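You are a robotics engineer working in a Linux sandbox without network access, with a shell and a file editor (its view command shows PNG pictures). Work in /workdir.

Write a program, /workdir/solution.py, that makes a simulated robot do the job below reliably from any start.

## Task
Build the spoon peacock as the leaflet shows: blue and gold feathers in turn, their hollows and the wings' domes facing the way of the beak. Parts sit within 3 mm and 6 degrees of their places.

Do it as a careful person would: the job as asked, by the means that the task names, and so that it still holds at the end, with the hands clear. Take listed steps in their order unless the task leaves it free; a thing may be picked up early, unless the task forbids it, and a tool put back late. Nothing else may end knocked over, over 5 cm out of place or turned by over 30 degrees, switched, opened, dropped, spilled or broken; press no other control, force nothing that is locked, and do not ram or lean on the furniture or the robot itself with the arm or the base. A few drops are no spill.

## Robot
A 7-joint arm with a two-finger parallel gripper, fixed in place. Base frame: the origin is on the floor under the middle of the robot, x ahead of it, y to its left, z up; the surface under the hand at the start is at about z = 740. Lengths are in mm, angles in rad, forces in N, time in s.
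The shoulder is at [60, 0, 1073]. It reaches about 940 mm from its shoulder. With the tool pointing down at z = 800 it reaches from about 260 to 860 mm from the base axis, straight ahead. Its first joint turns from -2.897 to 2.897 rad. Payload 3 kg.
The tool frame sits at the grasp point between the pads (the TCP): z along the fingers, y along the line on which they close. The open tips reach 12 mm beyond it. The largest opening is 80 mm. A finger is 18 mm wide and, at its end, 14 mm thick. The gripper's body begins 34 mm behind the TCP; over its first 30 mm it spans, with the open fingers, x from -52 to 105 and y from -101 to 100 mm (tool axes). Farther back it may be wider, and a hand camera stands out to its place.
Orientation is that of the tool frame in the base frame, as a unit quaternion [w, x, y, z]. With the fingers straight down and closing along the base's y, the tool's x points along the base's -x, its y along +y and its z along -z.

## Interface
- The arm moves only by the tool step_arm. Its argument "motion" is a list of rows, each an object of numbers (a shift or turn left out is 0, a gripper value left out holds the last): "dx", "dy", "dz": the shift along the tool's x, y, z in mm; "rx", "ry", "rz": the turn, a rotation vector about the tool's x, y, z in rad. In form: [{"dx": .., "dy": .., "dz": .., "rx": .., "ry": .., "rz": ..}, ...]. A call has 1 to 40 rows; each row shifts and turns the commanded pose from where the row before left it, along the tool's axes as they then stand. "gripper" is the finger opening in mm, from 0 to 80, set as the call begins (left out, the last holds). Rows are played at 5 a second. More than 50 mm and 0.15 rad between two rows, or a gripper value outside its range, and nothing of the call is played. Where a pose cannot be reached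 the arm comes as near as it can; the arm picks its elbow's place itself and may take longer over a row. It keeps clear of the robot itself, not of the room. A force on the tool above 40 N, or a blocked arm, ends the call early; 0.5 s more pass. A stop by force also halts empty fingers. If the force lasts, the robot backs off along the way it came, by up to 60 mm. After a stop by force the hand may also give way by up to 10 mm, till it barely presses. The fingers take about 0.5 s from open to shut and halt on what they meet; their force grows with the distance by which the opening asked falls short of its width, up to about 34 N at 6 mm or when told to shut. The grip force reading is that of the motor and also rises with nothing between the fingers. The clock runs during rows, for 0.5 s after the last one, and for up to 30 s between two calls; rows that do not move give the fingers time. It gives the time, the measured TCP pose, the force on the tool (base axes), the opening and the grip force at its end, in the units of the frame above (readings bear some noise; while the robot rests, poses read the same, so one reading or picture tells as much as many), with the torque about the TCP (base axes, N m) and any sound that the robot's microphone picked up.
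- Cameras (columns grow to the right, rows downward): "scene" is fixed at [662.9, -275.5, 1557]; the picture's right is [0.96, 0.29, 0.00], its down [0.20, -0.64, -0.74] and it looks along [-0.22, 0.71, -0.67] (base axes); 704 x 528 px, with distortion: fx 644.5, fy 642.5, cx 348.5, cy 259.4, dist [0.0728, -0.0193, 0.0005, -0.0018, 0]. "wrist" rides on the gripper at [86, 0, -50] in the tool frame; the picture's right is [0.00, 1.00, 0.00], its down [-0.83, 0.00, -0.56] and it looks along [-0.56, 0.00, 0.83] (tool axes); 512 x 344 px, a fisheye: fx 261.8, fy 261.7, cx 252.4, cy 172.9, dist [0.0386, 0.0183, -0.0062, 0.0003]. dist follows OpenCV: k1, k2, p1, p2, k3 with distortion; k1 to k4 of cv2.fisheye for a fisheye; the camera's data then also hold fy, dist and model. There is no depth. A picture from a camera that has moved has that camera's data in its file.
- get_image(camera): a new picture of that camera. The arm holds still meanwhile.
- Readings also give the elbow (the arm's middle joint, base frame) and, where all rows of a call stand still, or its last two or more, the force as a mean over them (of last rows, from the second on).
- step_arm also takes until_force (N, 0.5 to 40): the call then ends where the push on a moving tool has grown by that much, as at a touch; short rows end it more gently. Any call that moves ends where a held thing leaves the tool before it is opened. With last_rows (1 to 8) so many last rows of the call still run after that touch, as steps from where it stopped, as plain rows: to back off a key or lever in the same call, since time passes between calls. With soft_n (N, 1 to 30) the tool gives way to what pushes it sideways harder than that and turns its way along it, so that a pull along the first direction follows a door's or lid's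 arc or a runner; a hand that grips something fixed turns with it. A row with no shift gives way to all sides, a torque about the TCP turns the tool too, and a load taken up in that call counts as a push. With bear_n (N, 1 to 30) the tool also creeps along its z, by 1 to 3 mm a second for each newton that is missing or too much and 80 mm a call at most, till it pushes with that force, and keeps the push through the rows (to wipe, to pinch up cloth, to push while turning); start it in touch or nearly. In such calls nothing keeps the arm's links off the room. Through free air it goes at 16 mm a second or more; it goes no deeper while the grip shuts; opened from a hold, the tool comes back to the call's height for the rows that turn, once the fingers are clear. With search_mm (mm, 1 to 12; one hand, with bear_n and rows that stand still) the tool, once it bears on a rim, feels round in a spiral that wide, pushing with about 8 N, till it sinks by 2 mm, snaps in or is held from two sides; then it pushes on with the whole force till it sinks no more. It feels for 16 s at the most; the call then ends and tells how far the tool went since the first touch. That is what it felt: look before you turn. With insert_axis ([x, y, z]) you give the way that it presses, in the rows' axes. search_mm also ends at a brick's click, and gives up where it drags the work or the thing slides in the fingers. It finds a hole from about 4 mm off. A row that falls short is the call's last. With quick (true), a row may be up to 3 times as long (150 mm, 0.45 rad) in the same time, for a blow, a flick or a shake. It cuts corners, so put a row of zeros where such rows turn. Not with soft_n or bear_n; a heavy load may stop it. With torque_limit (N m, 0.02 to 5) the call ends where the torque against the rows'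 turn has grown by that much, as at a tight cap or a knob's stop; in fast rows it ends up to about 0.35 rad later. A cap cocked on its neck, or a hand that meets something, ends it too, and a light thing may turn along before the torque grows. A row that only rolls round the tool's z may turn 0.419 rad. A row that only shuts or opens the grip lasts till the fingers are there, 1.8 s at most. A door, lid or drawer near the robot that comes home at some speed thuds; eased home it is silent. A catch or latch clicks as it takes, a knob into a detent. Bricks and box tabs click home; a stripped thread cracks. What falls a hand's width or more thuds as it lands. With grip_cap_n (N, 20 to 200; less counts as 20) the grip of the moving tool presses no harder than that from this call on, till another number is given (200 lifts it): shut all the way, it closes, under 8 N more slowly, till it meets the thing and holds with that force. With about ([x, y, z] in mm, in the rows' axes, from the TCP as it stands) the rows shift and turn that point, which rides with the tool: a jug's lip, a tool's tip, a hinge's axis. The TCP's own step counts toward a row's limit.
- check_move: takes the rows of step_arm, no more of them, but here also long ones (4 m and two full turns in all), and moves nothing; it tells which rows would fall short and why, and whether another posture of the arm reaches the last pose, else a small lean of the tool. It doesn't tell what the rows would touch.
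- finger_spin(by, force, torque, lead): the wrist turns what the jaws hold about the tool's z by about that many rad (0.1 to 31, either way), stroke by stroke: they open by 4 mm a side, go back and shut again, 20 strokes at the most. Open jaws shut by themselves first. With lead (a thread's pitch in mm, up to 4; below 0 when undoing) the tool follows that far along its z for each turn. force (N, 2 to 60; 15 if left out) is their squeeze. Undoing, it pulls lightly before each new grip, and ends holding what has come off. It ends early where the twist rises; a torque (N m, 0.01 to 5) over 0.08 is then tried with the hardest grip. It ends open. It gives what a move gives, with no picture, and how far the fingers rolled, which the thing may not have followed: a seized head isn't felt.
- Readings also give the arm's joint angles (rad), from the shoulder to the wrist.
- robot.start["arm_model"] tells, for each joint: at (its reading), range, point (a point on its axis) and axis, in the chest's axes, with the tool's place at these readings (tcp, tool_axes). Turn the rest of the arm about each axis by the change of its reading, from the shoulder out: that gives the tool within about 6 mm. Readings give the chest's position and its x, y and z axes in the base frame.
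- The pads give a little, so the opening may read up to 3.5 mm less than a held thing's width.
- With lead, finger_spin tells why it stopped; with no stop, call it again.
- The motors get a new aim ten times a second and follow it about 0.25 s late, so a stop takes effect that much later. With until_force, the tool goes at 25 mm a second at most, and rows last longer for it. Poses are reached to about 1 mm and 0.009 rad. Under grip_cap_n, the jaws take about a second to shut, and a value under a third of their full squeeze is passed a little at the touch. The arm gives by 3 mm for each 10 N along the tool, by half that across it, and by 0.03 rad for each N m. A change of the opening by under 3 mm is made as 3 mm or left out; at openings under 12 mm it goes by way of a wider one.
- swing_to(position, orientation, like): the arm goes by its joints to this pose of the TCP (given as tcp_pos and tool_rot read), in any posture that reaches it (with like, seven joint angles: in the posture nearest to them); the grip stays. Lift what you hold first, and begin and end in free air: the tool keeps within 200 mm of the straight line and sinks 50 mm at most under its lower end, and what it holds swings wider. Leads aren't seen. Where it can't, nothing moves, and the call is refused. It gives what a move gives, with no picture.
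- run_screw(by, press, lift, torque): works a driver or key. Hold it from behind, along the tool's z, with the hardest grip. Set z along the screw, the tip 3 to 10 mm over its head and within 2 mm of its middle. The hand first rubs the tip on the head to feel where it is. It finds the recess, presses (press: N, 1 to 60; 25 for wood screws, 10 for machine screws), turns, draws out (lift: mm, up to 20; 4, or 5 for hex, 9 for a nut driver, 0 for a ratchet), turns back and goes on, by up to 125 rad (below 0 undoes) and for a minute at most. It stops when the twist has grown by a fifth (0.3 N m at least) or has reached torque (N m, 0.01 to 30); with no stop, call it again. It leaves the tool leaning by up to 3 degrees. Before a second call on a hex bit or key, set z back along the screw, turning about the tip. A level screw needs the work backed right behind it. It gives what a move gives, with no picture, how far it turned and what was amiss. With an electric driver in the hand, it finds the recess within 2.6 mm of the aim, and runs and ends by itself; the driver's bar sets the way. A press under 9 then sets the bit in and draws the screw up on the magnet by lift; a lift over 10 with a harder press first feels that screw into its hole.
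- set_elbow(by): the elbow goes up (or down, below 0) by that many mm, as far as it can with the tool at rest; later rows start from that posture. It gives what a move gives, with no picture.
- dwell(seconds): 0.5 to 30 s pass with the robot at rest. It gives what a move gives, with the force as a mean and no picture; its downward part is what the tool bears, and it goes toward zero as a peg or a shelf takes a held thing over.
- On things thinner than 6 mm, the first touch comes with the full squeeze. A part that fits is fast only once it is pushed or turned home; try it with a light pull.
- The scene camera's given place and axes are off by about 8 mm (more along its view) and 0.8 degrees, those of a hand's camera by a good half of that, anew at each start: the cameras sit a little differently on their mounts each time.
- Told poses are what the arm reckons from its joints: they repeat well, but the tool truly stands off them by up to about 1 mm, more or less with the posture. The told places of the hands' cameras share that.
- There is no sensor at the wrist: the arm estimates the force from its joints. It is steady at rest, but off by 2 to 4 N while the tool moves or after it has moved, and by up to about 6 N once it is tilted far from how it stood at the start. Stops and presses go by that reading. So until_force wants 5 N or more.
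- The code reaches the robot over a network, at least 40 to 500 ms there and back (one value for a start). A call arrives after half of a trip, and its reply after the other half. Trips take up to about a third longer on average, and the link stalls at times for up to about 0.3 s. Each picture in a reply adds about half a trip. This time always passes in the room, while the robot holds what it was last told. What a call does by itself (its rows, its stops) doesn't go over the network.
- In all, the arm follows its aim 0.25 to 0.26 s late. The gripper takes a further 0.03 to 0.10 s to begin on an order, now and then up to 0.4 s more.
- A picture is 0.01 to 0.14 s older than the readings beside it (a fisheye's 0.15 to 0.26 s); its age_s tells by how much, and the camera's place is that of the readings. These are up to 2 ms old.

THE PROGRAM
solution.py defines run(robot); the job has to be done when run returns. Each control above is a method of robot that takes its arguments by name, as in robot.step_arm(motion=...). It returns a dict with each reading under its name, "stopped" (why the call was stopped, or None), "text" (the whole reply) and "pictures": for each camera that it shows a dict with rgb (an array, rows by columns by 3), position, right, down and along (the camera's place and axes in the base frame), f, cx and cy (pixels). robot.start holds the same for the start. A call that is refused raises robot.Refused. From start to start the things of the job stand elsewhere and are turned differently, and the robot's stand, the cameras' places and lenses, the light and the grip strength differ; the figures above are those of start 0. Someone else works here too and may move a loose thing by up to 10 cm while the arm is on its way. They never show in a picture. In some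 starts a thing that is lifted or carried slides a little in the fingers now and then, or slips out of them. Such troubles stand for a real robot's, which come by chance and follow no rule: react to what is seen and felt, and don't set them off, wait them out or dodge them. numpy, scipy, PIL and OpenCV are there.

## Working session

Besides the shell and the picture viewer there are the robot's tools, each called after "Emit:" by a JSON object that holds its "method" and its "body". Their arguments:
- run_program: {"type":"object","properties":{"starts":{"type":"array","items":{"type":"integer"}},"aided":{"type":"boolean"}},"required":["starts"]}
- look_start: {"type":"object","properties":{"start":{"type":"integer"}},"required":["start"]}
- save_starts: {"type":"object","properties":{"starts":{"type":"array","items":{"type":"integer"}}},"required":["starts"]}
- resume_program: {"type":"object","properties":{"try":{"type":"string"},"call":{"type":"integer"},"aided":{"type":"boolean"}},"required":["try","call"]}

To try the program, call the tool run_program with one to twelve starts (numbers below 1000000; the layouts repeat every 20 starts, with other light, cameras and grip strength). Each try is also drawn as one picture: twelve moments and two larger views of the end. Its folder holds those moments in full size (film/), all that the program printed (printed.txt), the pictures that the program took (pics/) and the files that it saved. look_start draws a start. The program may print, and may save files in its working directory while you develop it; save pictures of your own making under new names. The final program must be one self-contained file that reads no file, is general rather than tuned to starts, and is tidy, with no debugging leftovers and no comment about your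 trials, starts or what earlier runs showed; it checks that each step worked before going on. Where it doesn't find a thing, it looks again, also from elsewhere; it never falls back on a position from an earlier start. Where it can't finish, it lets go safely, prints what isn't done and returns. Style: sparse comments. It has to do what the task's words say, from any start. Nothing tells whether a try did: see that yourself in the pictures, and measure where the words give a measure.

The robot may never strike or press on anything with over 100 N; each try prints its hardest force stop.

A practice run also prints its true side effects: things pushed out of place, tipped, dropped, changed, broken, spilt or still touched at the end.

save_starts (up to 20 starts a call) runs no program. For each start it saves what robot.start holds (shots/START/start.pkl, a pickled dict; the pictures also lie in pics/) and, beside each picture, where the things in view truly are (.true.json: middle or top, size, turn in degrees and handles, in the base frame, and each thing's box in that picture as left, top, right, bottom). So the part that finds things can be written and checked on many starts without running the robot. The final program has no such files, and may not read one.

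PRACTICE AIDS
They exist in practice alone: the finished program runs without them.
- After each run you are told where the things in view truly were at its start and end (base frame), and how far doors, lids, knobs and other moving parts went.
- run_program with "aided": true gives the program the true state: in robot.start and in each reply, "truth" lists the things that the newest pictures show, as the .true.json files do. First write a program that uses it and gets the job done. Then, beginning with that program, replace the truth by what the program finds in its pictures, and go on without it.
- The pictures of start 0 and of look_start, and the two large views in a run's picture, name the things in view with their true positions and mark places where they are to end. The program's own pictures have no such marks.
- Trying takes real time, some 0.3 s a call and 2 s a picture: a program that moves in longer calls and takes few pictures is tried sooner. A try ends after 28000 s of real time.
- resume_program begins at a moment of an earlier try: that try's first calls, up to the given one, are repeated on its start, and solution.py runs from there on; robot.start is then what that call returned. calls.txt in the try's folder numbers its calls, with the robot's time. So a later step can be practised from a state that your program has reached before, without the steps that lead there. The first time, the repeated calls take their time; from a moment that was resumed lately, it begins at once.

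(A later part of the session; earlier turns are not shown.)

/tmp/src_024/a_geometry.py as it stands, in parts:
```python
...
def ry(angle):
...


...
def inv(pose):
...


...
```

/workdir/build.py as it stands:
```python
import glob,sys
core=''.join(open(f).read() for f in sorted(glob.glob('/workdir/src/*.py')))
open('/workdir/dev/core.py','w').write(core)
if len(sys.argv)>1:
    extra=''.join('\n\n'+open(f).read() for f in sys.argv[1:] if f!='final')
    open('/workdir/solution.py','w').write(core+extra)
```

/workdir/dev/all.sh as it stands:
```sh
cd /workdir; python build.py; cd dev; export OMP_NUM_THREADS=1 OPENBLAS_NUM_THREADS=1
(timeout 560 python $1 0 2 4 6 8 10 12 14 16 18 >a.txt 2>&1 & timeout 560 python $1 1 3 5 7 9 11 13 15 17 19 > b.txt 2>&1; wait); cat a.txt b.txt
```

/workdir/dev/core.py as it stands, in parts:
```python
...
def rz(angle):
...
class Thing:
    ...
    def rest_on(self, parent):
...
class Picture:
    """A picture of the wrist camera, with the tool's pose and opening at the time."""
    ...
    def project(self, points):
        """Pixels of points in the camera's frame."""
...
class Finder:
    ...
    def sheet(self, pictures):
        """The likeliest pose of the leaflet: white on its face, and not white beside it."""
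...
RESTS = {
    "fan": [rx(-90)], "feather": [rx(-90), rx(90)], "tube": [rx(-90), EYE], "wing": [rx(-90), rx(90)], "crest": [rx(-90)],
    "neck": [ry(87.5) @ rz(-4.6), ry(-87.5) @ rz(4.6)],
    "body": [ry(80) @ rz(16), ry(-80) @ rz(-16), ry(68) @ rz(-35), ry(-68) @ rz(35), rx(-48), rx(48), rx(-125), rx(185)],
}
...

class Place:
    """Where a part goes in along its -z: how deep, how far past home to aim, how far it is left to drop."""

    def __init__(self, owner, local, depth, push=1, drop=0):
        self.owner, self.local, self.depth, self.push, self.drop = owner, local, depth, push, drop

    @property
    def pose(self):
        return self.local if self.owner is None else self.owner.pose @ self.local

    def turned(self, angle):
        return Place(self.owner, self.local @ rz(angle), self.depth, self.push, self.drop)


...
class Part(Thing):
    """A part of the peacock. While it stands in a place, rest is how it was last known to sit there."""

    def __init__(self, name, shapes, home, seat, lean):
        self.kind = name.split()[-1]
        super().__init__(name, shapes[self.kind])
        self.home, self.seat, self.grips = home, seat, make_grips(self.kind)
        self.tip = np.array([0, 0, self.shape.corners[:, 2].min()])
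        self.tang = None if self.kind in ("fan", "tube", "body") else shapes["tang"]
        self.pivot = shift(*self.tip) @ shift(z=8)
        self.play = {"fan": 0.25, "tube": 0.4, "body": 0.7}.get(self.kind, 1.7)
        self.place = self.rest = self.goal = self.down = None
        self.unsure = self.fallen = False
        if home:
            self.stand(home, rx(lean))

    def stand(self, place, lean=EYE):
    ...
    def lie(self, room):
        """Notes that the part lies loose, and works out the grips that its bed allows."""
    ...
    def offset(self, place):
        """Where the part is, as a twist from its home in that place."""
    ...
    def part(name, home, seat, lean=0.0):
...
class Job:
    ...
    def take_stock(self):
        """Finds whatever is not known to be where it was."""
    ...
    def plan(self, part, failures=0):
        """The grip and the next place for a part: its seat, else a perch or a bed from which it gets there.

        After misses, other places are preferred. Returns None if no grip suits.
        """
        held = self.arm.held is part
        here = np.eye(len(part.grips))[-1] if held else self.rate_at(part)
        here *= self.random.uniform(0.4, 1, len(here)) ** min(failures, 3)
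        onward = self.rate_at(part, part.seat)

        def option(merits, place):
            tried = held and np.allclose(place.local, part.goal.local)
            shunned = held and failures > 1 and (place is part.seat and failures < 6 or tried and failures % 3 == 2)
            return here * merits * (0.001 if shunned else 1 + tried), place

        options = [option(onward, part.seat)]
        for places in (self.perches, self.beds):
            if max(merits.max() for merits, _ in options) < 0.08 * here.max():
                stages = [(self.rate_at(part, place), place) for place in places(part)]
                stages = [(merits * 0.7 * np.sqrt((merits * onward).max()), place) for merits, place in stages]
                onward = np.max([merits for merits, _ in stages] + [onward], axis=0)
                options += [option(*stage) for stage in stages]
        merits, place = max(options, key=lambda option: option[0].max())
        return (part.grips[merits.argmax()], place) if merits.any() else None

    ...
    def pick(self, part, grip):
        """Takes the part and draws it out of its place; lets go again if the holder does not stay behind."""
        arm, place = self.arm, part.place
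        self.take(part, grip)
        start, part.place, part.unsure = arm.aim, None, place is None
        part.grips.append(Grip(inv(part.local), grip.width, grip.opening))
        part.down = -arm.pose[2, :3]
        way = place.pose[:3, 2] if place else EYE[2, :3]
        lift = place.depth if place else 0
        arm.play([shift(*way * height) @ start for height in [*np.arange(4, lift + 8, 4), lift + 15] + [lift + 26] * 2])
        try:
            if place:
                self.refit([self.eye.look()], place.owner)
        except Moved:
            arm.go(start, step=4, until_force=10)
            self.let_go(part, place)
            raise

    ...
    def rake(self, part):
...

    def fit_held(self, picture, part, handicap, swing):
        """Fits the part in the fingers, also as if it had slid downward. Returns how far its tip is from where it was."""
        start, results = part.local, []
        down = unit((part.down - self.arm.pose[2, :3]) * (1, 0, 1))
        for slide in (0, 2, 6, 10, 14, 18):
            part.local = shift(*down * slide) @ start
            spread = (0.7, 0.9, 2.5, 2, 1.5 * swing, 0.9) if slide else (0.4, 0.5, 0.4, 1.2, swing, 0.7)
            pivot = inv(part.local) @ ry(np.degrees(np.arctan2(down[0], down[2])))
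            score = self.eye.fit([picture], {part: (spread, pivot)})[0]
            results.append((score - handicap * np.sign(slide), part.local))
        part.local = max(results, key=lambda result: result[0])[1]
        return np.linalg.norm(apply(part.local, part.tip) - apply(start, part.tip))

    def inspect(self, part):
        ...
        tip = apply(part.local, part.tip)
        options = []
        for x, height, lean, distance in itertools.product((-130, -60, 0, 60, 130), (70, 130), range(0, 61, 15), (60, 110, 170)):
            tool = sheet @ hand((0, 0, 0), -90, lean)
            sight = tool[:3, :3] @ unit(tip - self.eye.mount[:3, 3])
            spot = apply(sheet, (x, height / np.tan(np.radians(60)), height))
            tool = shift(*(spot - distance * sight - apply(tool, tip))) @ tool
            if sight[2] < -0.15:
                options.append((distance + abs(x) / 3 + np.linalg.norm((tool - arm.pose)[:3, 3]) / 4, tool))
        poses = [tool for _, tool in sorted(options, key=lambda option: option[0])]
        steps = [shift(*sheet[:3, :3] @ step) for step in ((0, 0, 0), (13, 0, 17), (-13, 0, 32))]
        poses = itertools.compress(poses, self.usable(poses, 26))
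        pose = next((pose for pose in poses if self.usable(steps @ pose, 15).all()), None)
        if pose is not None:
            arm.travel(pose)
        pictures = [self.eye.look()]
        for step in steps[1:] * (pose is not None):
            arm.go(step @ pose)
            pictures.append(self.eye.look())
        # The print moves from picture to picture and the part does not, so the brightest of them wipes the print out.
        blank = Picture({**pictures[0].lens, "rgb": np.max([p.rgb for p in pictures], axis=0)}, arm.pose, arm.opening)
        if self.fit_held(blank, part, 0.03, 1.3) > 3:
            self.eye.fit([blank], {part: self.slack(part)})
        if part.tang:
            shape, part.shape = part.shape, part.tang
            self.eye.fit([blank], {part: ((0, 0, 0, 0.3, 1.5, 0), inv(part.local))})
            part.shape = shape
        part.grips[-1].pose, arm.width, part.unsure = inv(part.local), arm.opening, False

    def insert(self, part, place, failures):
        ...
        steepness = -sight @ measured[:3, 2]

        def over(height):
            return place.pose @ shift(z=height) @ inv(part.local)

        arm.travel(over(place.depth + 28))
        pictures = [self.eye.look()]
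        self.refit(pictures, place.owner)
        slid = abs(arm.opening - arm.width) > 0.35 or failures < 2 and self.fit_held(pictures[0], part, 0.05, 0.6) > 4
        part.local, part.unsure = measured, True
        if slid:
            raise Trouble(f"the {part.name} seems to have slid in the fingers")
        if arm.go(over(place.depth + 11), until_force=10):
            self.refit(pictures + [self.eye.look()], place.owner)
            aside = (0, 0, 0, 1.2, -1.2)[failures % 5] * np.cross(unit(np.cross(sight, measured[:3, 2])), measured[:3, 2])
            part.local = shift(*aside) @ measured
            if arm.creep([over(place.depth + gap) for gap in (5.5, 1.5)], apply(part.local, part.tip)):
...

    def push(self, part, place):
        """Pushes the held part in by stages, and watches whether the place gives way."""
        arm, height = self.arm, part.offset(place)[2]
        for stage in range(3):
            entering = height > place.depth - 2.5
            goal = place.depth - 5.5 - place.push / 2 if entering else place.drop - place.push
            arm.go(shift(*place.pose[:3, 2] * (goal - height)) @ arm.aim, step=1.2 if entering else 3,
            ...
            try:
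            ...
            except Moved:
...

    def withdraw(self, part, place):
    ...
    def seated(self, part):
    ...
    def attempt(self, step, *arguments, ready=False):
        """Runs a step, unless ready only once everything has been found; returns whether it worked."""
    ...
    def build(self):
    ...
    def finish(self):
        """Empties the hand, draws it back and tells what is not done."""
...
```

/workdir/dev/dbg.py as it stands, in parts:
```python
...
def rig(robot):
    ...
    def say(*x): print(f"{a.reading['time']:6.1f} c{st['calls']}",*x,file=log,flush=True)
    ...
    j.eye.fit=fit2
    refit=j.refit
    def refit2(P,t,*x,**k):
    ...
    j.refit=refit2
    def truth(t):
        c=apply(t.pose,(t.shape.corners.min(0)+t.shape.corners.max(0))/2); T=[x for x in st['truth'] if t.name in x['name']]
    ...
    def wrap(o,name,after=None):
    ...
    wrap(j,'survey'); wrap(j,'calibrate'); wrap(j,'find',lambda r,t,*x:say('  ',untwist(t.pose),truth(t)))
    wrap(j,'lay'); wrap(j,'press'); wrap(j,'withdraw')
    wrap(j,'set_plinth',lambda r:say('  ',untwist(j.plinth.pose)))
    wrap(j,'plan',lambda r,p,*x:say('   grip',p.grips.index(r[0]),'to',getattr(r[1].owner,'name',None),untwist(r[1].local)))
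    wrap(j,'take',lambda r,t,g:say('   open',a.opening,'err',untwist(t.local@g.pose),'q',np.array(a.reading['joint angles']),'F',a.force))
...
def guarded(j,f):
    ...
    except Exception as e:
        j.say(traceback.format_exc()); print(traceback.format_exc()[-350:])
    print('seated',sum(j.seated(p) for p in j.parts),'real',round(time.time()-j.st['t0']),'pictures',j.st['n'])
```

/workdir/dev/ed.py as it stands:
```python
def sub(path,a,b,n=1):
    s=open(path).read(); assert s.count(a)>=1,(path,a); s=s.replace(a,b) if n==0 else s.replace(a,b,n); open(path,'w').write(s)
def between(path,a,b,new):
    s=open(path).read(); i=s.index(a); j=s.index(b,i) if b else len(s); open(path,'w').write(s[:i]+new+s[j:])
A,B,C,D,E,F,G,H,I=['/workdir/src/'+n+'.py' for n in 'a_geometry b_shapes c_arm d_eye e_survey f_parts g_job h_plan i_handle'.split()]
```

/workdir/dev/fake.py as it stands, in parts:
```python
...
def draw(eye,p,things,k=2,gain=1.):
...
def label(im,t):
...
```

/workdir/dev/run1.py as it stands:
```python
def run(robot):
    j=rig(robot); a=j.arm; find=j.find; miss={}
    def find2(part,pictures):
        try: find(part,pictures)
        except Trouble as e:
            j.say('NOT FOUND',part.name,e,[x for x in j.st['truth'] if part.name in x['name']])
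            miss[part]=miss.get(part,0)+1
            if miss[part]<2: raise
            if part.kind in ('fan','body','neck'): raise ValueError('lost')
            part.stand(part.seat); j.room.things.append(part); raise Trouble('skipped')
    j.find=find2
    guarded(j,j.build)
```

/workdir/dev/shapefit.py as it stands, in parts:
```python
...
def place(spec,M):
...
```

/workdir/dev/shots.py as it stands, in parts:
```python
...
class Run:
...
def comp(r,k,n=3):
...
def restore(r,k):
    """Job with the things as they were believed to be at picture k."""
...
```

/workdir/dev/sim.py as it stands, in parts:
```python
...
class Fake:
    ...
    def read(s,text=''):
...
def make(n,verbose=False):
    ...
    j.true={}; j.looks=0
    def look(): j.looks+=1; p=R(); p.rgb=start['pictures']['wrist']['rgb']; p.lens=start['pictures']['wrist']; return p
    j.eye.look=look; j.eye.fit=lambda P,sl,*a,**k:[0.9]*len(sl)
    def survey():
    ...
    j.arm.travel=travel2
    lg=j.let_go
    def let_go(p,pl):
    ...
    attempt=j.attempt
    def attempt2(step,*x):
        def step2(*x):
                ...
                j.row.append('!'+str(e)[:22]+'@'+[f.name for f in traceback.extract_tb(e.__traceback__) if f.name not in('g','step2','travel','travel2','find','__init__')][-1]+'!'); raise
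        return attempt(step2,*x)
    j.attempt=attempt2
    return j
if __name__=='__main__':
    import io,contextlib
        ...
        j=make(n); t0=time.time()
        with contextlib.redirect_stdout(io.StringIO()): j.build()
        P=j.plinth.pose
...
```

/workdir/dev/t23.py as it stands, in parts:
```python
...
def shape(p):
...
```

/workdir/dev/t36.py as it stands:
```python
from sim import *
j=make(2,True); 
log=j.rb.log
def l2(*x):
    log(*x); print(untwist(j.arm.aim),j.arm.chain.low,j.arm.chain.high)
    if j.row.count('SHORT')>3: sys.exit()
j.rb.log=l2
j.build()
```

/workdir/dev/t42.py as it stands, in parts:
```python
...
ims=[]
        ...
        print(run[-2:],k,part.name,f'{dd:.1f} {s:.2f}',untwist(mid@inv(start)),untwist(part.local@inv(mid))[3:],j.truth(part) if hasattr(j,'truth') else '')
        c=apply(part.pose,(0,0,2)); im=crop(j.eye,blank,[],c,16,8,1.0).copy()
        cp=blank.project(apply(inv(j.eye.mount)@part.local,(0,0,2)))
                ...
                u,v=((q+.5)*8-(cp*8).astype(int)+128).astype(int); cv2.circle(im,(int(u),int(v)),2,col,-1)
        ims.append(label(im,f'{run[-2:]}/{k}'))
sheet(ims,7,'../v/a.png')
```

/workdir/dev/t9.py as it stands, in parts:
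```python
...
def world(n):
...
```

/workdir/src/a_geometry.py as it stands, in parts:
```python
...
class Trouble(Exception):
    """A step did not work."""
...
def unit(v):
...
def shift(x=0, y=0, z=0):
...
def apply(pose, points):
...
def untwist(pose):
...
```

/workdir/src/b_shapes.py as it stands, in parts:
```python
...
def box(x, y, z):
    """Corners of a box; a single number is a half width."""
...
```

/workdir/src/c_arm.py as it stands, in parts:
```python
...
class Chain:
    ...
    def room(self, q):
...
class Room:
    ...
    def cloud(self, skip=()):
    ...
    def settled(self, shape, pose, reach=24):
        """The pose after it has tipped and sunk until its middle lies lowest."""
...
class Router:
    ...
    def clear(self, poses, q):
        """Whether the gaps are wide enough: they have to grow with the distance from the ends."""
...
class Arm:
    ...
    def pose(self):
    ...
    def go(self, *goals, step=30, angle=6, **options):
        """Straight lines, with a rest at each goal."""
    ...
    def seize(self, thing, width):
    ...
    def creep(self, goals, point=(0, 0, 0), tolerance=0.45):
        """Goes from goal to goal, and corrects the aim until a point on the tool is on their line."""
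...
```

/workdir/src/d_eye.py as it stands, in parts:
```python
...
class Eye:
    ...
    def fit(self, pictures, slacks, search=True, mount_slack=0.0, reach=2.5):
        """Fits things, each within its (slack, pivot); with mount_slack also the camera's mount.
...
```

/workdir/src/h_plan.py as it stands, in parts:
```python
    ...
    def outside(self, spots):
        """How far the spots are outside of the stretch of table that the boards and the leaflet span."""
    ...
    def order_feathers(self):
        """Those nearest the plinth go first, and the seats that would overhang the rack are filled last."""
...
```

View /workdir/v/a.png

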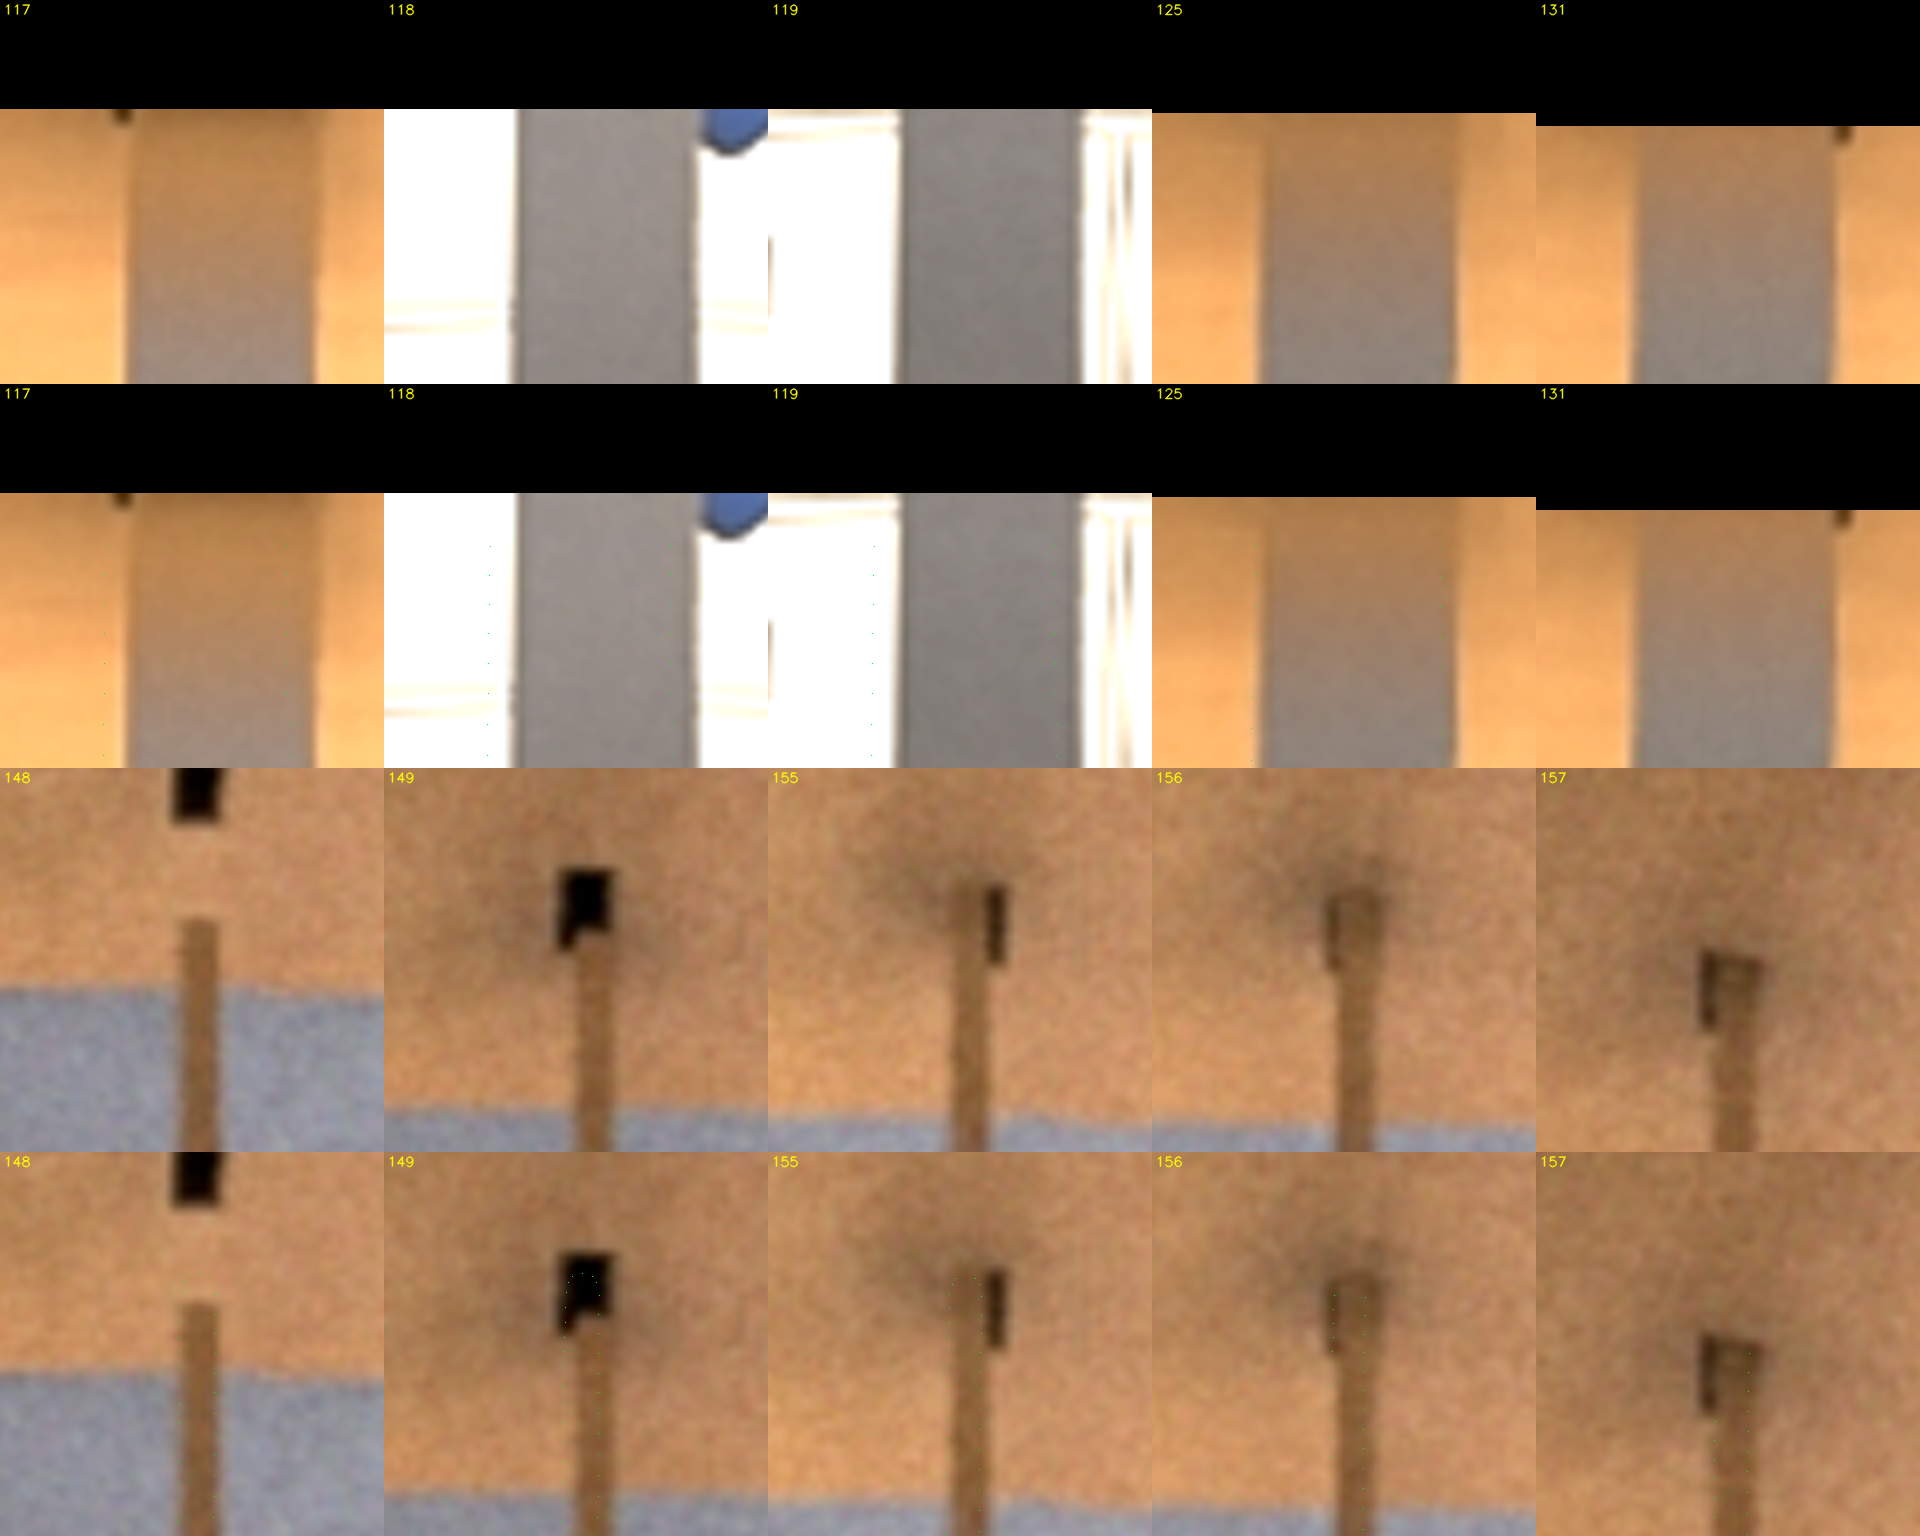

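```bash
cd /workdir/dev && python - <<'E'
s=open('t42.py').read()
i=s.index("        c=apply(part.pose,(0,0,2))"); j=s.index("        ims.append")
s=s[:i]+'''        cp=blank.project(apply(inv(j.eye.mount)@start,(0,0,6))).round()
        im=cv2.resize(cv2.getRectSubPix(blank.rgb,(30,60),tuple(map(float,cp-.5))),None,fx=6,fy=6,interpolation=cv2.INTER_CUBIC).clip(0,255).astype(np.uint8)[...,::-1].copy()
        for P,col in ((start,(255,0,0)),(mid,(0,0,255)),(part.local,(0,200,0))):
            for q in blank.project(apply(inv(j.eye.mount)@P,box(2.6,.5,(0,0.1)))):
                u,v=((q-cp+(15.5,30.5))*6).astype(int); cv2.circle(im,(int(u),int(v)),2,col,-1)
'''+s[j:]
open('t42.py','w').write(s)
E
python t42.py 024_start40 024_start41 024_start42 024_start46 024_start47 024_start48 024_start52 >/dev/null
```

```text
(no output)
```

View /workdir/v/a.png

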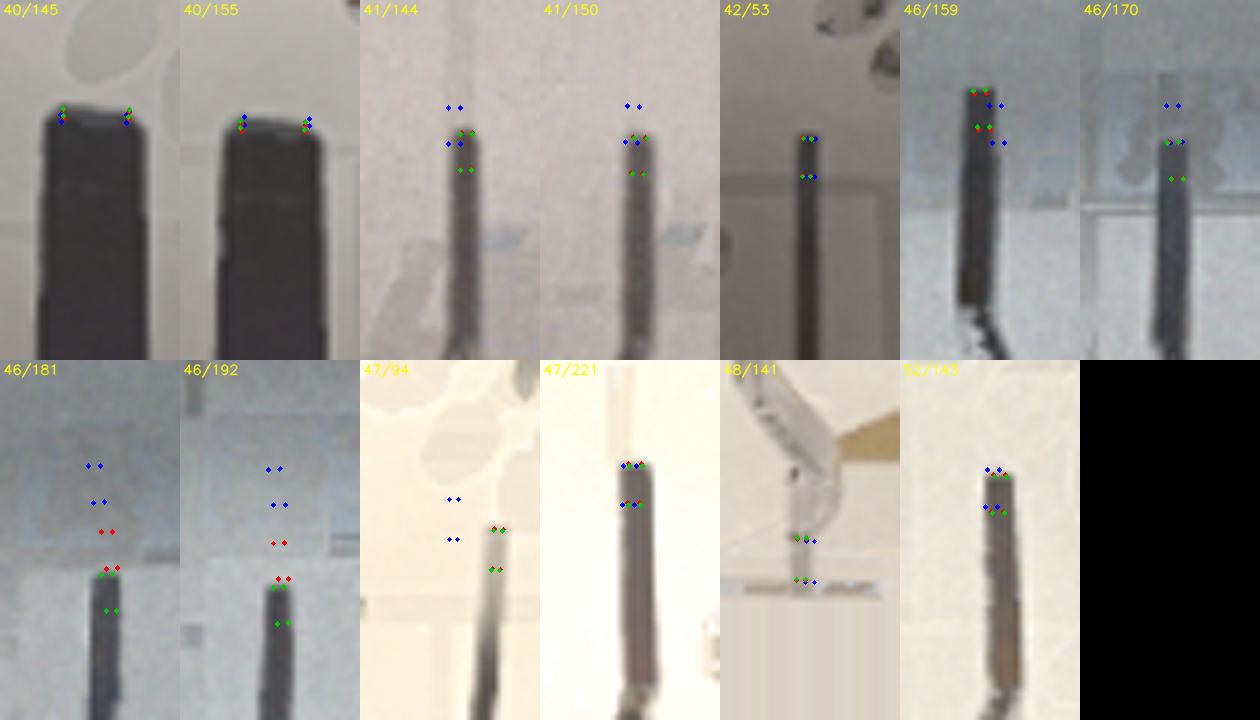

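```bash
cd /workdir/dev && cat > t43.py <<'E'
from shots import *
r=Run('024_start47'); k=94; j=restore(r,k+2); part=j.arm.held; blank=comp(r,k); start=part.local
print(untwist(start), 'down at hover', -r.shots[93]['tool'][2,:3],'pick',-r.shots[91]['tool'][2,:3], 'now',-j.arm.pose[2,:3])
ims=[]
def show(t): ims.append(label(draw(j.eye,blank,[part],3,1.0)[200:950,600:900].copy(),t))
show('start')
for down in (unit((0,0,1)),unit((.35,0,1)),unit((-.35,0,1))):
  for slide in (0,6,10,14,18):
    part.local=shift(*down*slide)@start
    pivot=inv(part.local)@ry(np.degrees(np.arctan2(down[0],down[2])))
    s=j.eye.fit([blank],{part:((0.7,0.9,2.5,2,2,0.9),pivot)})[0]
    print(down.round(1),slide,round(s,3),untwist(part.local@inv(start)),apply(part.local,(0,0,68))-apply(start,(0,0,68)))
    if slide in(0,14): show(f'{down[0]:.1f} {slide}')
sheet(ims,7,'../v/a.png')
E
python t43.py
```

```text
[  0.14   6.09 115.59 178.3    0.    -0.03] down at hover [-0.81  0.02  0.59] pick [-0.    0.03  1.  ] now [0.5  0.   0.86]
[0. 0. 1.] 0 0.663 [ 0.07 -0.91  2.85 -3.   -2.52 -0.37] [-1.98  1.58  2.53]
[0. 0. 1.] 6 0.61 [-0.53 -0.42  6.63 -2.83 -3.21  0.09] [-3.19  1.92  6.3 ]
[0. 0. 1.] 10 0.714 [-0.92  0.19 14.23 -2.77 -4.94  0.45] [-5.05  2.47 13.81]
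[0. 0. 1.] 14 0.67 [-1.2   0.24 14.49 -2.76 -3.81  0.42] [-4.39  2.52 14.14]
[0. 0. 1.] 18 0.648 [-0.93  0.31 14.48 -2.73 -1.87  0.51] [-2.53  2.57 14.21]
[0.3 0.  0.9] 0 0.668 [ 0.18 -1.07  0.49 -3.   -1.95  0.13] [-1.45  1.42  0.19]
[0.3 0.  0.9] 6 0.597 [ 3.05 -0.02  9.43 -2.74 -2.56  0.62] [0.87 2.24 9.14]
[0.3 0.  0.9] 10 0.627 [ 3.08  0.03  9.19 -2.76 -0.45  0.4 ] [2.68 2.32 8.94]
[0.3 0.  0.9] 14 0.583 [ 2.99  0.35 11.69 -2.55 -3.07  0.86] [ 0.37  2.45 11.4 ]
[0.3 0.  0.9] 18 0.679 [ 1.8   0.29 12.31 -2.59 -5.75  0.44] [-3.    2.41 11.85]
[-0.3  0.   0.9] 0 0.698 [-0.27 -1.02  1.23 -3.   -1.94 -1.02] [-1.79  1.47  0.93]
[-0.3  0.   0.9] 6 0.622 [-2.66 -0.53  7.79 -2.95 -2.49 -1.01] [-4.63  1.93  7.48]
[-0.3  0.   0.9] 10 0.644 [-4.11 -0.43 10.8  -3.04 -2.55 -0.61] [-6.16  2.1  10.47]
[-0.3  0.   0.9] 14 0.685 [-5.    0.16 16.88 -3.07  1.81 -0.69] [-3.44  2.69 16.57]
[-0.3  0.   0.9] 18 0.683 [-6.04  0.06 17.82 -3.14 -0.19 -0.72] [-6.13  2.66 17.52]
```

View /workdir/v/a.png

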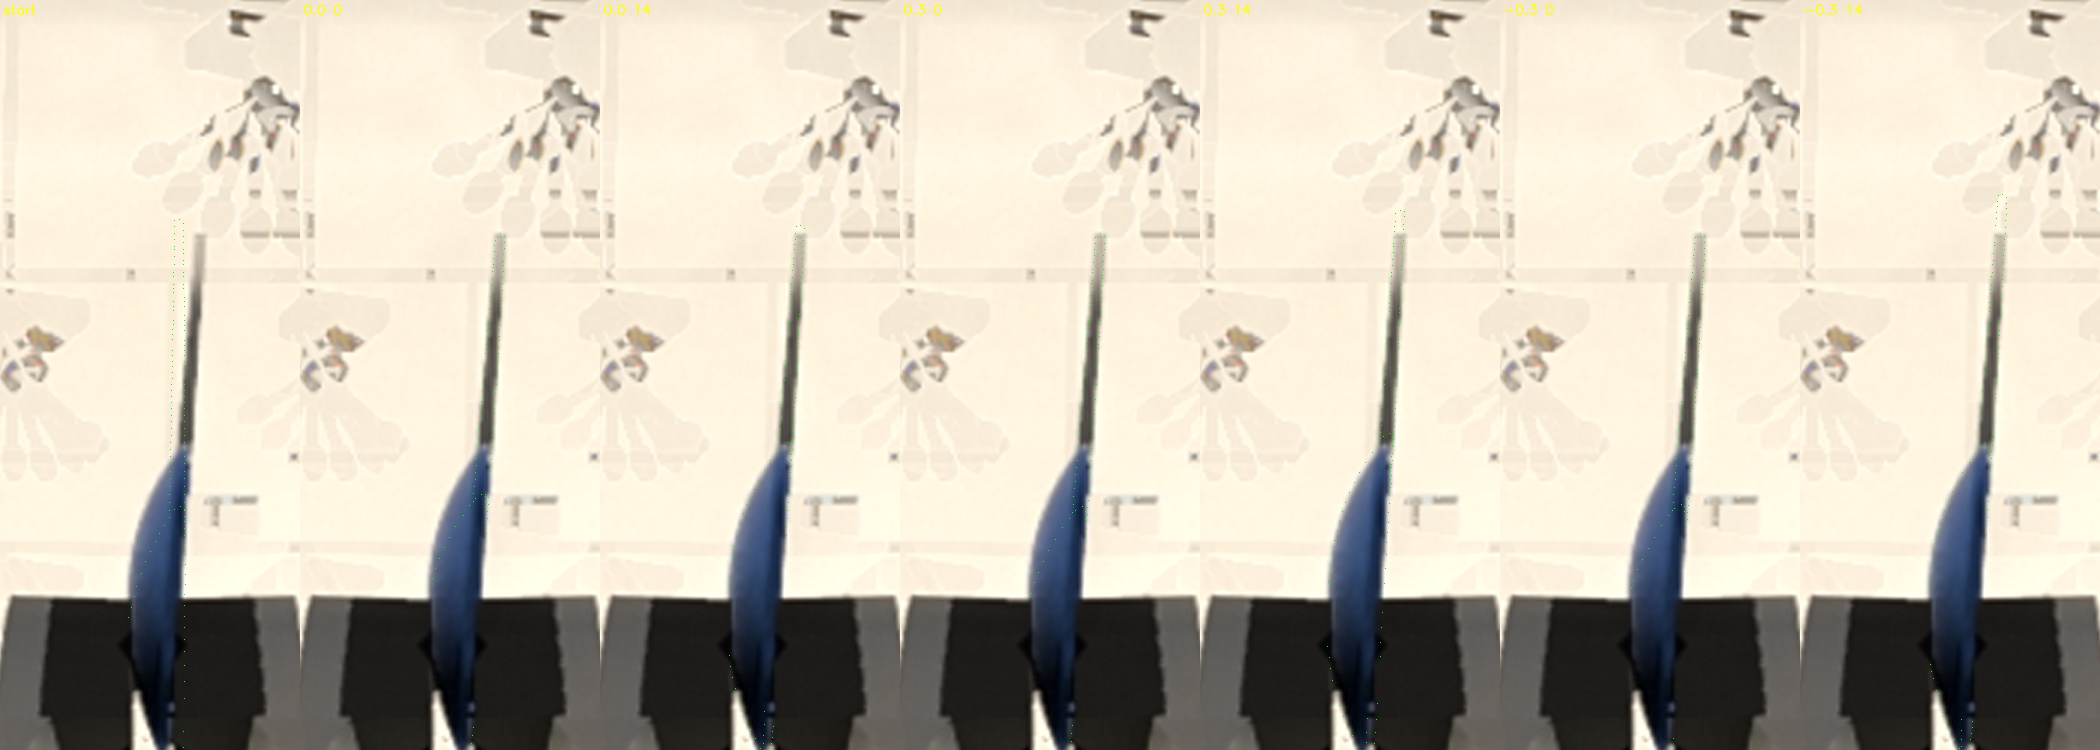

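```bash
cd /workdir/dev && cat > t44.py <<'E'
from shots import *
import re,sys
def sil(r,k,floor):
    light=np.max([r.shots[k+i]['data']['rgb'].min(2) for i in range(3)],axis=0).astype(np.float32)
    paper=cv2.blur(cv2.morphologyEx(cv2.blur(light,(3,3)),cv2.MORPH_CLOSE,np.ones((71,71))),(25,25))
    d=dict(r.shots[k]['data']); d['rgb']=np.dstack([120*np.clip(light/(paper+1),floor,1.1)]*3); return Picture(d,r.shots[k]['tool'],r.shots[k]['opening'])
if __name__=='__main__':
  r=Run('024_start47'); k=94; j=restore(r,k+2); part=j.arm.held; start=part.local
  for floor in (0.45,0.6):
    blank=sil(r,k,floor); cv2.imwrite('../v/a.png',blank.rgb*1.8)
    for down in (unit((0,0,1)),unit((.35,0,1)),unit((-.35,0,1))):
      out=[]
      for slide in (0,6,10,14,18):
        part.local=shift(*down*slide)@start
        pivot=inv(part.local)@ry(np.degrees(np.arctan2(down[0],down[2])))
        s=j.eye.fit([blank],{part:((0.7,0.9,2.5,2,2,0.9),pivot)})[0]
        out.append(f"{s:.2f} {(apply(part.local,(0,0,68))-apply(start,(0,0,68)))[::2].round(0)} {untwist(part.local@inv(start))[4]:.0f}|")
      print(*out)
E
python t44.py
```

```text
0.57 [-3.  6.] -3| 0.61 [ 1. 11.] 1| 0.61 [-2. 13.] -2| 0.60 [-0. 13.] 0| 0.62 [-2. 13.] -2|
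0.54 [1. 5.] -1| 0.63 [2. 9.] -1| 0.62 [3. 9.] -0| 0.54 [ 1. 11.] -2| 0.58 [-2. 11.] -5|
0.57 [-4.  6.] -3| 0.56 [-5.  7.] -2| 0.54 [-3. 10.] 1| 0.66 [-3. 16.] 2| 0.65 [-6. 17.] -0|
0.53 [-0.  6.] -1| 0.60 [ 1. 11.] 0| 0.59 [-0. 13.] 0| 0.58 [-0. 13.] 0| 0.57 [-0. 13.] 0|
0.53 [-2.  5.] -4| 0.61 [3. 9.] -1| 0.61 [3. 9.] -1| 0.56 [ 0. 11.] -3| 0.56 [ 0. 11.] -3|
0.62 [-2.  1.] -2| 0.54 [-5.  8.] -3| 0.51 [-3. 11.] 0| 0.62 [-4. 17.] 2| 0.62 [-4. 17.] 2|[ WARN:0@1.316] global loadsave.cpp:1063 imwrite_ Unsupported depth image for selected encoder is fallbacked to CV_8U.
```

```bash
cd /workdir && PYTHONPATH=dev python - <<'E'
from ed import *
sub(F,'''        self.unsure = self.fallen = False
''','''        self.unsure = self.fallen = False
        self.trust, self.misses = 0.0, Counter()
''')
sub(F,'''    """A part of the peacock. While it stands in a place, rest is how it was last known to sit there."""
''','''    """A part of the peacock. While it stands in a place, rest is how it was last known to sit there.

    While it is held, trust is by how much a fit has to be better before it is believed to have slid.
    """
''')
sub(H,'''            shunned = held and failures > 1 and (place is part.seat and failures < 6 or tried and failures % 3 == 2)
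''','''            doubtful = not part.trust and place is part.seat and part.kind not in ("fan", "body")
            shunned = held and (doubtful or tried and failures % 3 == 2)
''')
sub(H,'After misses, other places are preferred.','After a slide or misses, other places are preferred.')
sub(I,'start, part.place, part.unsure = arm.aim, None, place is None','start, part.place, part.unsure, part.trust = arm.aim, None, place is None, 0.05')
sub(I,'def fit_held(self, picture, part, handicap, swing):','def fit_held(self, picture, part, swing):')
sub(I,'score - handicap * np.sign(slide)','score - part.trust * np.sign(slide)')
sub(I,'self.fit_held(blank, part, 0.03, 1.3)','self.fit_held(blank, part, 1.3)')
sub(I,'''                options.append((distance + abs(x) / 3 + np.linalg.norm((tool - arm.pose)[:3, 3]) / 4, tool))
''','''                hang = 250 * (1 - (tool @ part.local)[2, 2])
                options.append((distance + hang + abs(x) / 3 + np.linalg.norm((tool - arm.pose)[:3, 3]) / 4, tool))
''')
between(I,'        slid = abs(arm.opening','    def push','''        slid = abs(arm.opening - arm.width) > 0.35 or not failures and self.fit_held(pictures[0], part, 0.6) > 4
        part.local, part.unsure = measured, True
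        if slid:
            part.trust = 0
            raise Trouble(f"the {part.name} seems to have slid in the fingers")
        if arm.go(over(place.depth + 11), step=5 if part.trust else 2, until_force=10):
            self.refit(pictures + [self.eye.look()], place.owner)
            part.local = shift(*measured[:3, :2] @ ASIDE[part.misses[place.key] % len(ASIDE)]) @ measured
            if arm.creep([over(place.depth + gap) for gap in (5.5, 1.5)], apply(part.local, part.tip)):
                self.push(part, place)
        error = part.offset(place)[2] - place.depth
        if error < max(place.drop + 2.5 - place.depth, -5.5):
            return self.let_go(part, place)
        if part.tang and place is part.seat:
            error = max(error, 0)
        part.local = shift(*error * (sight / steepness if steepness > 0.5 else -measured[:3, 2])) @ measured
        part.trust = 0.12
        part.misses[place.key] += 1
        self.withdraw(part, place)
        raise Trouble(f"the {part.name} did not go in")

''')
sub(F,'''        self.owner, self.local, self.depth, self.push, self.drop = owner, local, depth, push, drop
''','''        self.owner, self.local, self.depth, self.push, self.drop = owner, local, depth, push, drop
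        self.key = owner, local.tobytes()
''')
sub(F,'''

class Place:''','''
# How far beside its place a part is aimed, try after try.
ASIDE = (0, 0), (0, 0), (0, 1), (0, -1), (1.3, 0), (-1.3, 0)


class Place:''')
sub(H,'tried = held and np.allclose(place.local, part.goal.local)','tried = held and place.key == part.goal.key')
# dev
p='/workdir/dev/dbg.py'
sub(p,"wrap(j,'lay'); wrap(j,'press'); wrap(j,'withdraw')","wrap(j,'lay'); wrap(j,'press'); wrap(j,'withdraw'); wrap(j,'rake',lambda r,t:say('   raked to',t.pose[:3,3])); wrap(j,'unload'); wrap(j,'look_over')\n    seize=a.seize\n    def seize2(t,w):\n        r=seize(t,w)\n        if not r: say('   open',a.opening,'not',w)\n        return r\n    a.seize=seize2")
sub(p,"lambda r,p,*x:say('   grip',p.grips.index(r[0]),'to',getattr(r[1].owner,'name',None),untwist(r[1].local))","lambda r,p,*x:say('   grip',p.grips.index(r[0]),'to',getattr(r[1].owner,'name',None),untwist(r[1].local)) if r else say('   grip none')")
between(p,"    refit=j.refit","    def truth(t)","""    push=j.push
    def push2(part,place):
        refit=j.refit
        def refit2(*x,**k):
            r=refit(*x,**k); say('     at',part.offset(place),'F',place.pose[:3,:3].T@a.force); return r
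        j.refit=refit2
        try: return push(part,place)
        finally: del j.refit
    j.push=push2
""")
sub(p,"def attempt2(step,*x):","def attempt2(step,*x,**k):")
sub(p,"return attempt(step2,*x)","return attempt(step2,*x,**k)")
sub(p,"    return j\ndef guarded","""    import builtins
    seen=Counter()
    def quiet(*x):
        t=' '.join(map(str,x)); seen[t]+=1
        if seen[t]==1 and len(seen)<7 or t.startswith(('Not in','The pea','seated','Trace')): builtins.print(t[-330:])
    globals()['print']=quiet
    return j
def guarded""")
sub(p,"print(traceback.format_exc()[-350:])","print('Trace',traceback.format_exc()[-300:])")
open('/workdir/dev/run1.py','w').write('''def run(robot):
    j=rig(robot)
    guarded(j,lambda:(j.build(),j.finish()))
''')
p='/workdir/dev/sim.py'
sub(p,"def attempt2(step,*x):","def attempt2(step,*x,**k):")
sub(p,"return attempt(step2,*x)","return attempt(step2,*x,**k)")
sub(p,"j.eye.fit=lambda","j.eye.score=lambda *x:0.9; j.eye.fit=lambda")
sub(p,": j.build()",": j.build(); j.finish()")
E
sed -i 's/def look(): j.looks+=1; p=R(); p.rgb/def look(): j.looks+=1; p=R(); p.rgb/' dev/sim.py; bash dev/all.sh sim.py | cut -c1-220
```

```text
0 seated 15 r568 mv20 t771 c318 p170 cpu31 gap 10.0 body | pl fa0 fe0 fe0 fe0 fe0 fe0 fe0 fe0 tu3 tu3 bo0 wi0 wi2 ne18>b ne0 cr0
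2 seated 15 r568 mv28 t797 c334 p173 cpu52 gap 3.4 neck | pl ne6>T fa0 fe0 fe0 fe0 fe0 fe0 fe0 fe0 tu3 tu3 bo2 wi2 wi0 ne6>r ne3 cr3
4 seated 15 r689 mv0 t764 c320 p171 cpu29 gap 11.4 tube | pl fa0 fe0 fe0 fe0 fe0 fe0 fe0 fe0 tu3 tu3 bo0 wi2 wi1 ne6>r ne1 cr3
6 seated 15 r698 mv0 t748 c321 p171 cpu27 gap 11.3 tube | pl fa0 fe0 fe0 fe0 fe0 fe0 fe0 fe2 tu0 tu6 bo0 wi0 wi0 ne6>r ne1 cr0
8 seated 15 r734 mv20 t761 c321 p171 cpu49 gap 11.2 tube | pl fa0 fe0 fe0 fe0 fe0 fe0 fe1 fe0 tu3 tu3 bo0 wi0 wi0 ne6>r ne1 cr0
10 seated 15 r550 mv56 t820 c340 p179 cpu45 gap 11.2 tube | pl fa0 fe0 fe0 fe0 fe0 fe0 fe0 fe0 tu5 tu6 bo2 wi1 wi4>r wi0 ne6>r ne1 cr4
12 seated 15 r479 mv85 t805 c341 p172 cpu61 gap 5.5 neck | pl ne11>T fa0 fe0 fe0 fe0 fe0 fe1 fe0 fe0 tu0 tu0 bo2 wi2 wi0 ne6>r ne3 cr0
14 seated 15 r601 mv28 t806 c333 p176 cpu40 gap 8.0 tube | pl fa0 fe0 fe0 fe0 fe1 fe0 fe0 fe0 tu1 tu1 bo2 wi0 wi0 ne8>T ne6>b ne4 cr0
16 seated 15 r714 mv20 t773 c322 p171 cpu34 gap 8.8 blue feather | pl fa3 fe0 fe0 fe0 fe1 fe0 fe6 fe0 tu3 tu3 bo0 wi0 wi2 ne18>b ne1 cr0
18 seated 15 r557 mv72 t834 c340 p179 cpu39 gap 7.3 body | pl fa0 fe0 fe0 fe0 fe0 fe0 fe0 fe0 tu3 tu3 bo0 wi4>r wi0 wi2 ne6>r ne3 cr3
1 seated 15 r579 mv0 t798 c332 p173 cpu36 gap 10.9 neck | pl fa0 fe4 fe4 fe0 fe4 fe0 fe0 fe0 tu3 tu3 bo2 wi0 wi0 ne10>T ne6>r ne1 cr0
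3 seated 15 r639 mv20 t802 c333 p175 cpu47 gap 6.7 neck | pl ne7>T fa0 fe0 fe0 fe0 fe0 fe0 fe1 fe0 tu1 tu1 bo0 wi0 wi2 ne6>r ne1 cr0
5 seated 15 r598 mv0 t778 c323 p171 cpu30 gap 8.0 tube | pl fa0 fe0 fe4 fe0 fe0 fe0 fe4 fe0 tu1 tu1 bo2 wi0 wi0 ne20>r ne3 cr0
7 seated 15 r667 mv40 t792 c324 p171 cpu52 gap 6.6 body | pl fa4 fe0 fe0 fe0 fe0 fe0 fe0 fe0 tu1 tu6 bo0 wi0 wi0 ne6>r ne1 cr0
9 seated 15 r634 mv0 t761 c309 p167 cpu46 gap 8.0 tube | fa0 fe2 fe2 fe5 fe0 fe0 fe2 fe4 tu0 tu1 bo0 wi0 wi0 ne6>r ne0 cr0
11 seated 15 r596 mv0 t755 c320 p170 cpu30 gap 8.0 tube | pl fa0 fe0 fe0 fe0 fe0 fe0 fe0 fe0 tu1 tu1 bo2 wi0 wi0 ne6>r ne1 cr0
13 seated 15 r564 mv40 t765 c318 p170 cpu33 gap 8.0 tube | pl fa0 fe0 fe0 fe0 fe0 fe0 fe0 fe0 tu1 tu1 bo2 wi0 wi0 ne18>b ne4 cr0
Traceback (most recent call last):
  File "/workdir/dev/sim.py", line 72, in <module>
    with contextlib.redirect_stdout(io.StringIO()): j.build(); j.finish()
                                                    ~~~~~~~^^
  File "/workdir/dev/core.py", line 1846, in build
    worked = self.attempt(self.advance, part, failures)
  File "/workdir/dev/sim.py", line 65, in attempt2
    return attempt(step2,*x,**k)
  File "/workdir/dev/core.py", line 1826, in attempt
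    step(*arguments)
    ~~~~^^^^^^^^^^^^
  File "/workdir/dev/sim.py", line 62, in step2
    try: step(*x)
         ~~~~^^^^
  File "/workdir/dev/core.py", line 1783, in advance
    return self.rake(part)
           ~~~~~~~~~^^^^^^
  File "/workdir/dev/core.py", line 1619, in rake
    pose, move = self.raking(part)
                 ~~~~~~~~~~~^^^^^^
  File "/workdir/dev/core.py", line 1433, in raking
    for distance, angle in itertools.product((35, 70, 120), np.arange(0, 360, 30) + self.random.uniform(30)):
                                                                                    ~~~~~~~~~~~~~~~~~~~^^^^
  File "numpy/random/_generator.pyx", line 1098, in numpy.random._generator.Generator.uniform
  File "numpy/random/_common.pyx", line 635, in numpy.random._common.cont
  File "numpy/random/_common.pyx", line 433, in numpy.random._common.check_constraint
ValueError: high - low < 0
```

```bash
cd /workdir && sed -i 's/self.random.uniform(30)/self.random.uniform(0, 30)/' src/h_plan.py && python build.py && cd dev && PYTHONPATH=. python - <<'E'
from ed import *
sub('sim.py',"    lg=j.let_go","""    rake=j.rake
    def rake2(p): j.row.append('RAKE'); rb.width=0; rake(p); p.pose=j.room.settled(p.shape,p.pose,20)
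    j.rake=rake2
    lg=j.let_go""")
open('simdrop.py','w').write('''from sim import *
import io,contextlib
def trial(n,kind,seed):
    rnd=np.random.default_rng(seed); j=make(n); w=world(n)
    if n not in cache:
        with contextlib.redirect_stdout(io.StringIO()): j.attempt(j.set_plinth); j.attempt(j.park,j.neck); j.take_stock()
        cache[n]=(j.plinth.pose,j.neck.pose)
    j=make(n); j.survey(); j.plinth.pose,j.neck.pose=cache[n]; j.neck.lie(j.room); j.room.things.append(j.neck); j.stale=False; j.eye.doubt=0; j.order_feathers()
    part=rnd.choice([p for p in j.parts if p.kind==kind])
    for p in j.parts[:j.parts.index(part)]: p.stand(p.seat)
    a,b=part.pose[:2,3],part.seat.pose[:2,3]; j.room.things.remove(part); cloud=cKDTree(j.room.cloud()); part.rest_on(None)
    while True:
        spot=a+(b-a)*rnd.uniform()+rnd.normal(size=2)*55
        pose=shift(*spot,760)@rz(rnd.uniform(0,360))@RESTS[kind][rnd.integers(len(RESTS[kind]))]@shift(*-part.shape.middle)
        pose=j.room.settled(part.shape,pose,36); pts=apply(pose,part.shape.skin)
        if cloud.query(pts+(0,0,8))[0].min()>5 and j.outside(spot)<40 and (apply(inv(j.leaflet.pose),pts)[:,1].max()<0): break
    part.pose=pose; j.row.clear(); failures=0
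    with contextlib.redirect_stdout(io.StringIO()):
        for k in range(12):
            if j.seated(part): break
            held=j.arm.held; worked=j.attempt(j.advance,part,failures); failures=0 if worked else 1 if j.arm.held is not held else failures+1
    row=[x for k,x in enumerate(j.row) if not k or x!=j.row[k-1]]
    return j,part,pose,row
cache={}
if __name__=='__main__':
  for n in map(int,sys.argv[3:]):
    for kind in sys.argv[1].split(','):
        seed=n*100+int(sys.argv[2]); j,part,pose,row=trial(n,kind,seed+len(kind))
        c=apply(pose,part.shape.middle)
        print(n,kind[:2],'ok ' if j.seated(part) else 'BAD',apply(inv(j.plinth.pose),c).round().astype(int),*row[:9],flush=True)
''')
E
export OMP_NUM_THREADS=1 OPENBLAS_NUM_THREADS=1; (timeout 560 python sim.py 15 17 19 >a.txt 2>&1; timeout 400 python simdrop.py fan,feather,tube,body,wing,neck,crest 0 0 1 2 >>a.txt 2>&1 ) & timeout 560 python simdrop.py fan,feather,tube,body,wing,neck,crest 0 3 4 5 6 > b.txt 2>&1; wait; cat a.txt b.txt | cut -c1-200
```

```text
Still running in the background as job /tmp/bash_jobs.1000/791e9b223c26 (pid 7730).
```

```bash
cd /workdir/dev; cat a.txt b.txt | cut -c1-200; ps aux | grep sim | head -3
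```

```text
3 fa BAD [150 109   6] RAKE
3 fe BAD [-101   39    9] RAKE !the blue feather lies @raking! RAKE !the blue feather lies @raking! RAKE !the blue feather lies @raking! RAKE !the blue feather lies @raking! RAKE
3 tu ok  [ 46 -12  43] RAKE tu1
3 bo BAD [60 15 51] RAKE SHORT RAKE !the body lies out of t@raking! RAKE !the body lies out of t@raking! RAKE !the body lies out of t@raking! RAKE
agent     7743  0.0  0.0   7696  3224 ?        S    05:24   0:00 timeout 400 python simdrop.py fan,feather,tube,body,wing,neck,crest 0 0 1 2
agent     7911  0.0  0.0   4320  2652 ?        S    05:26   0:00 grep sim
```

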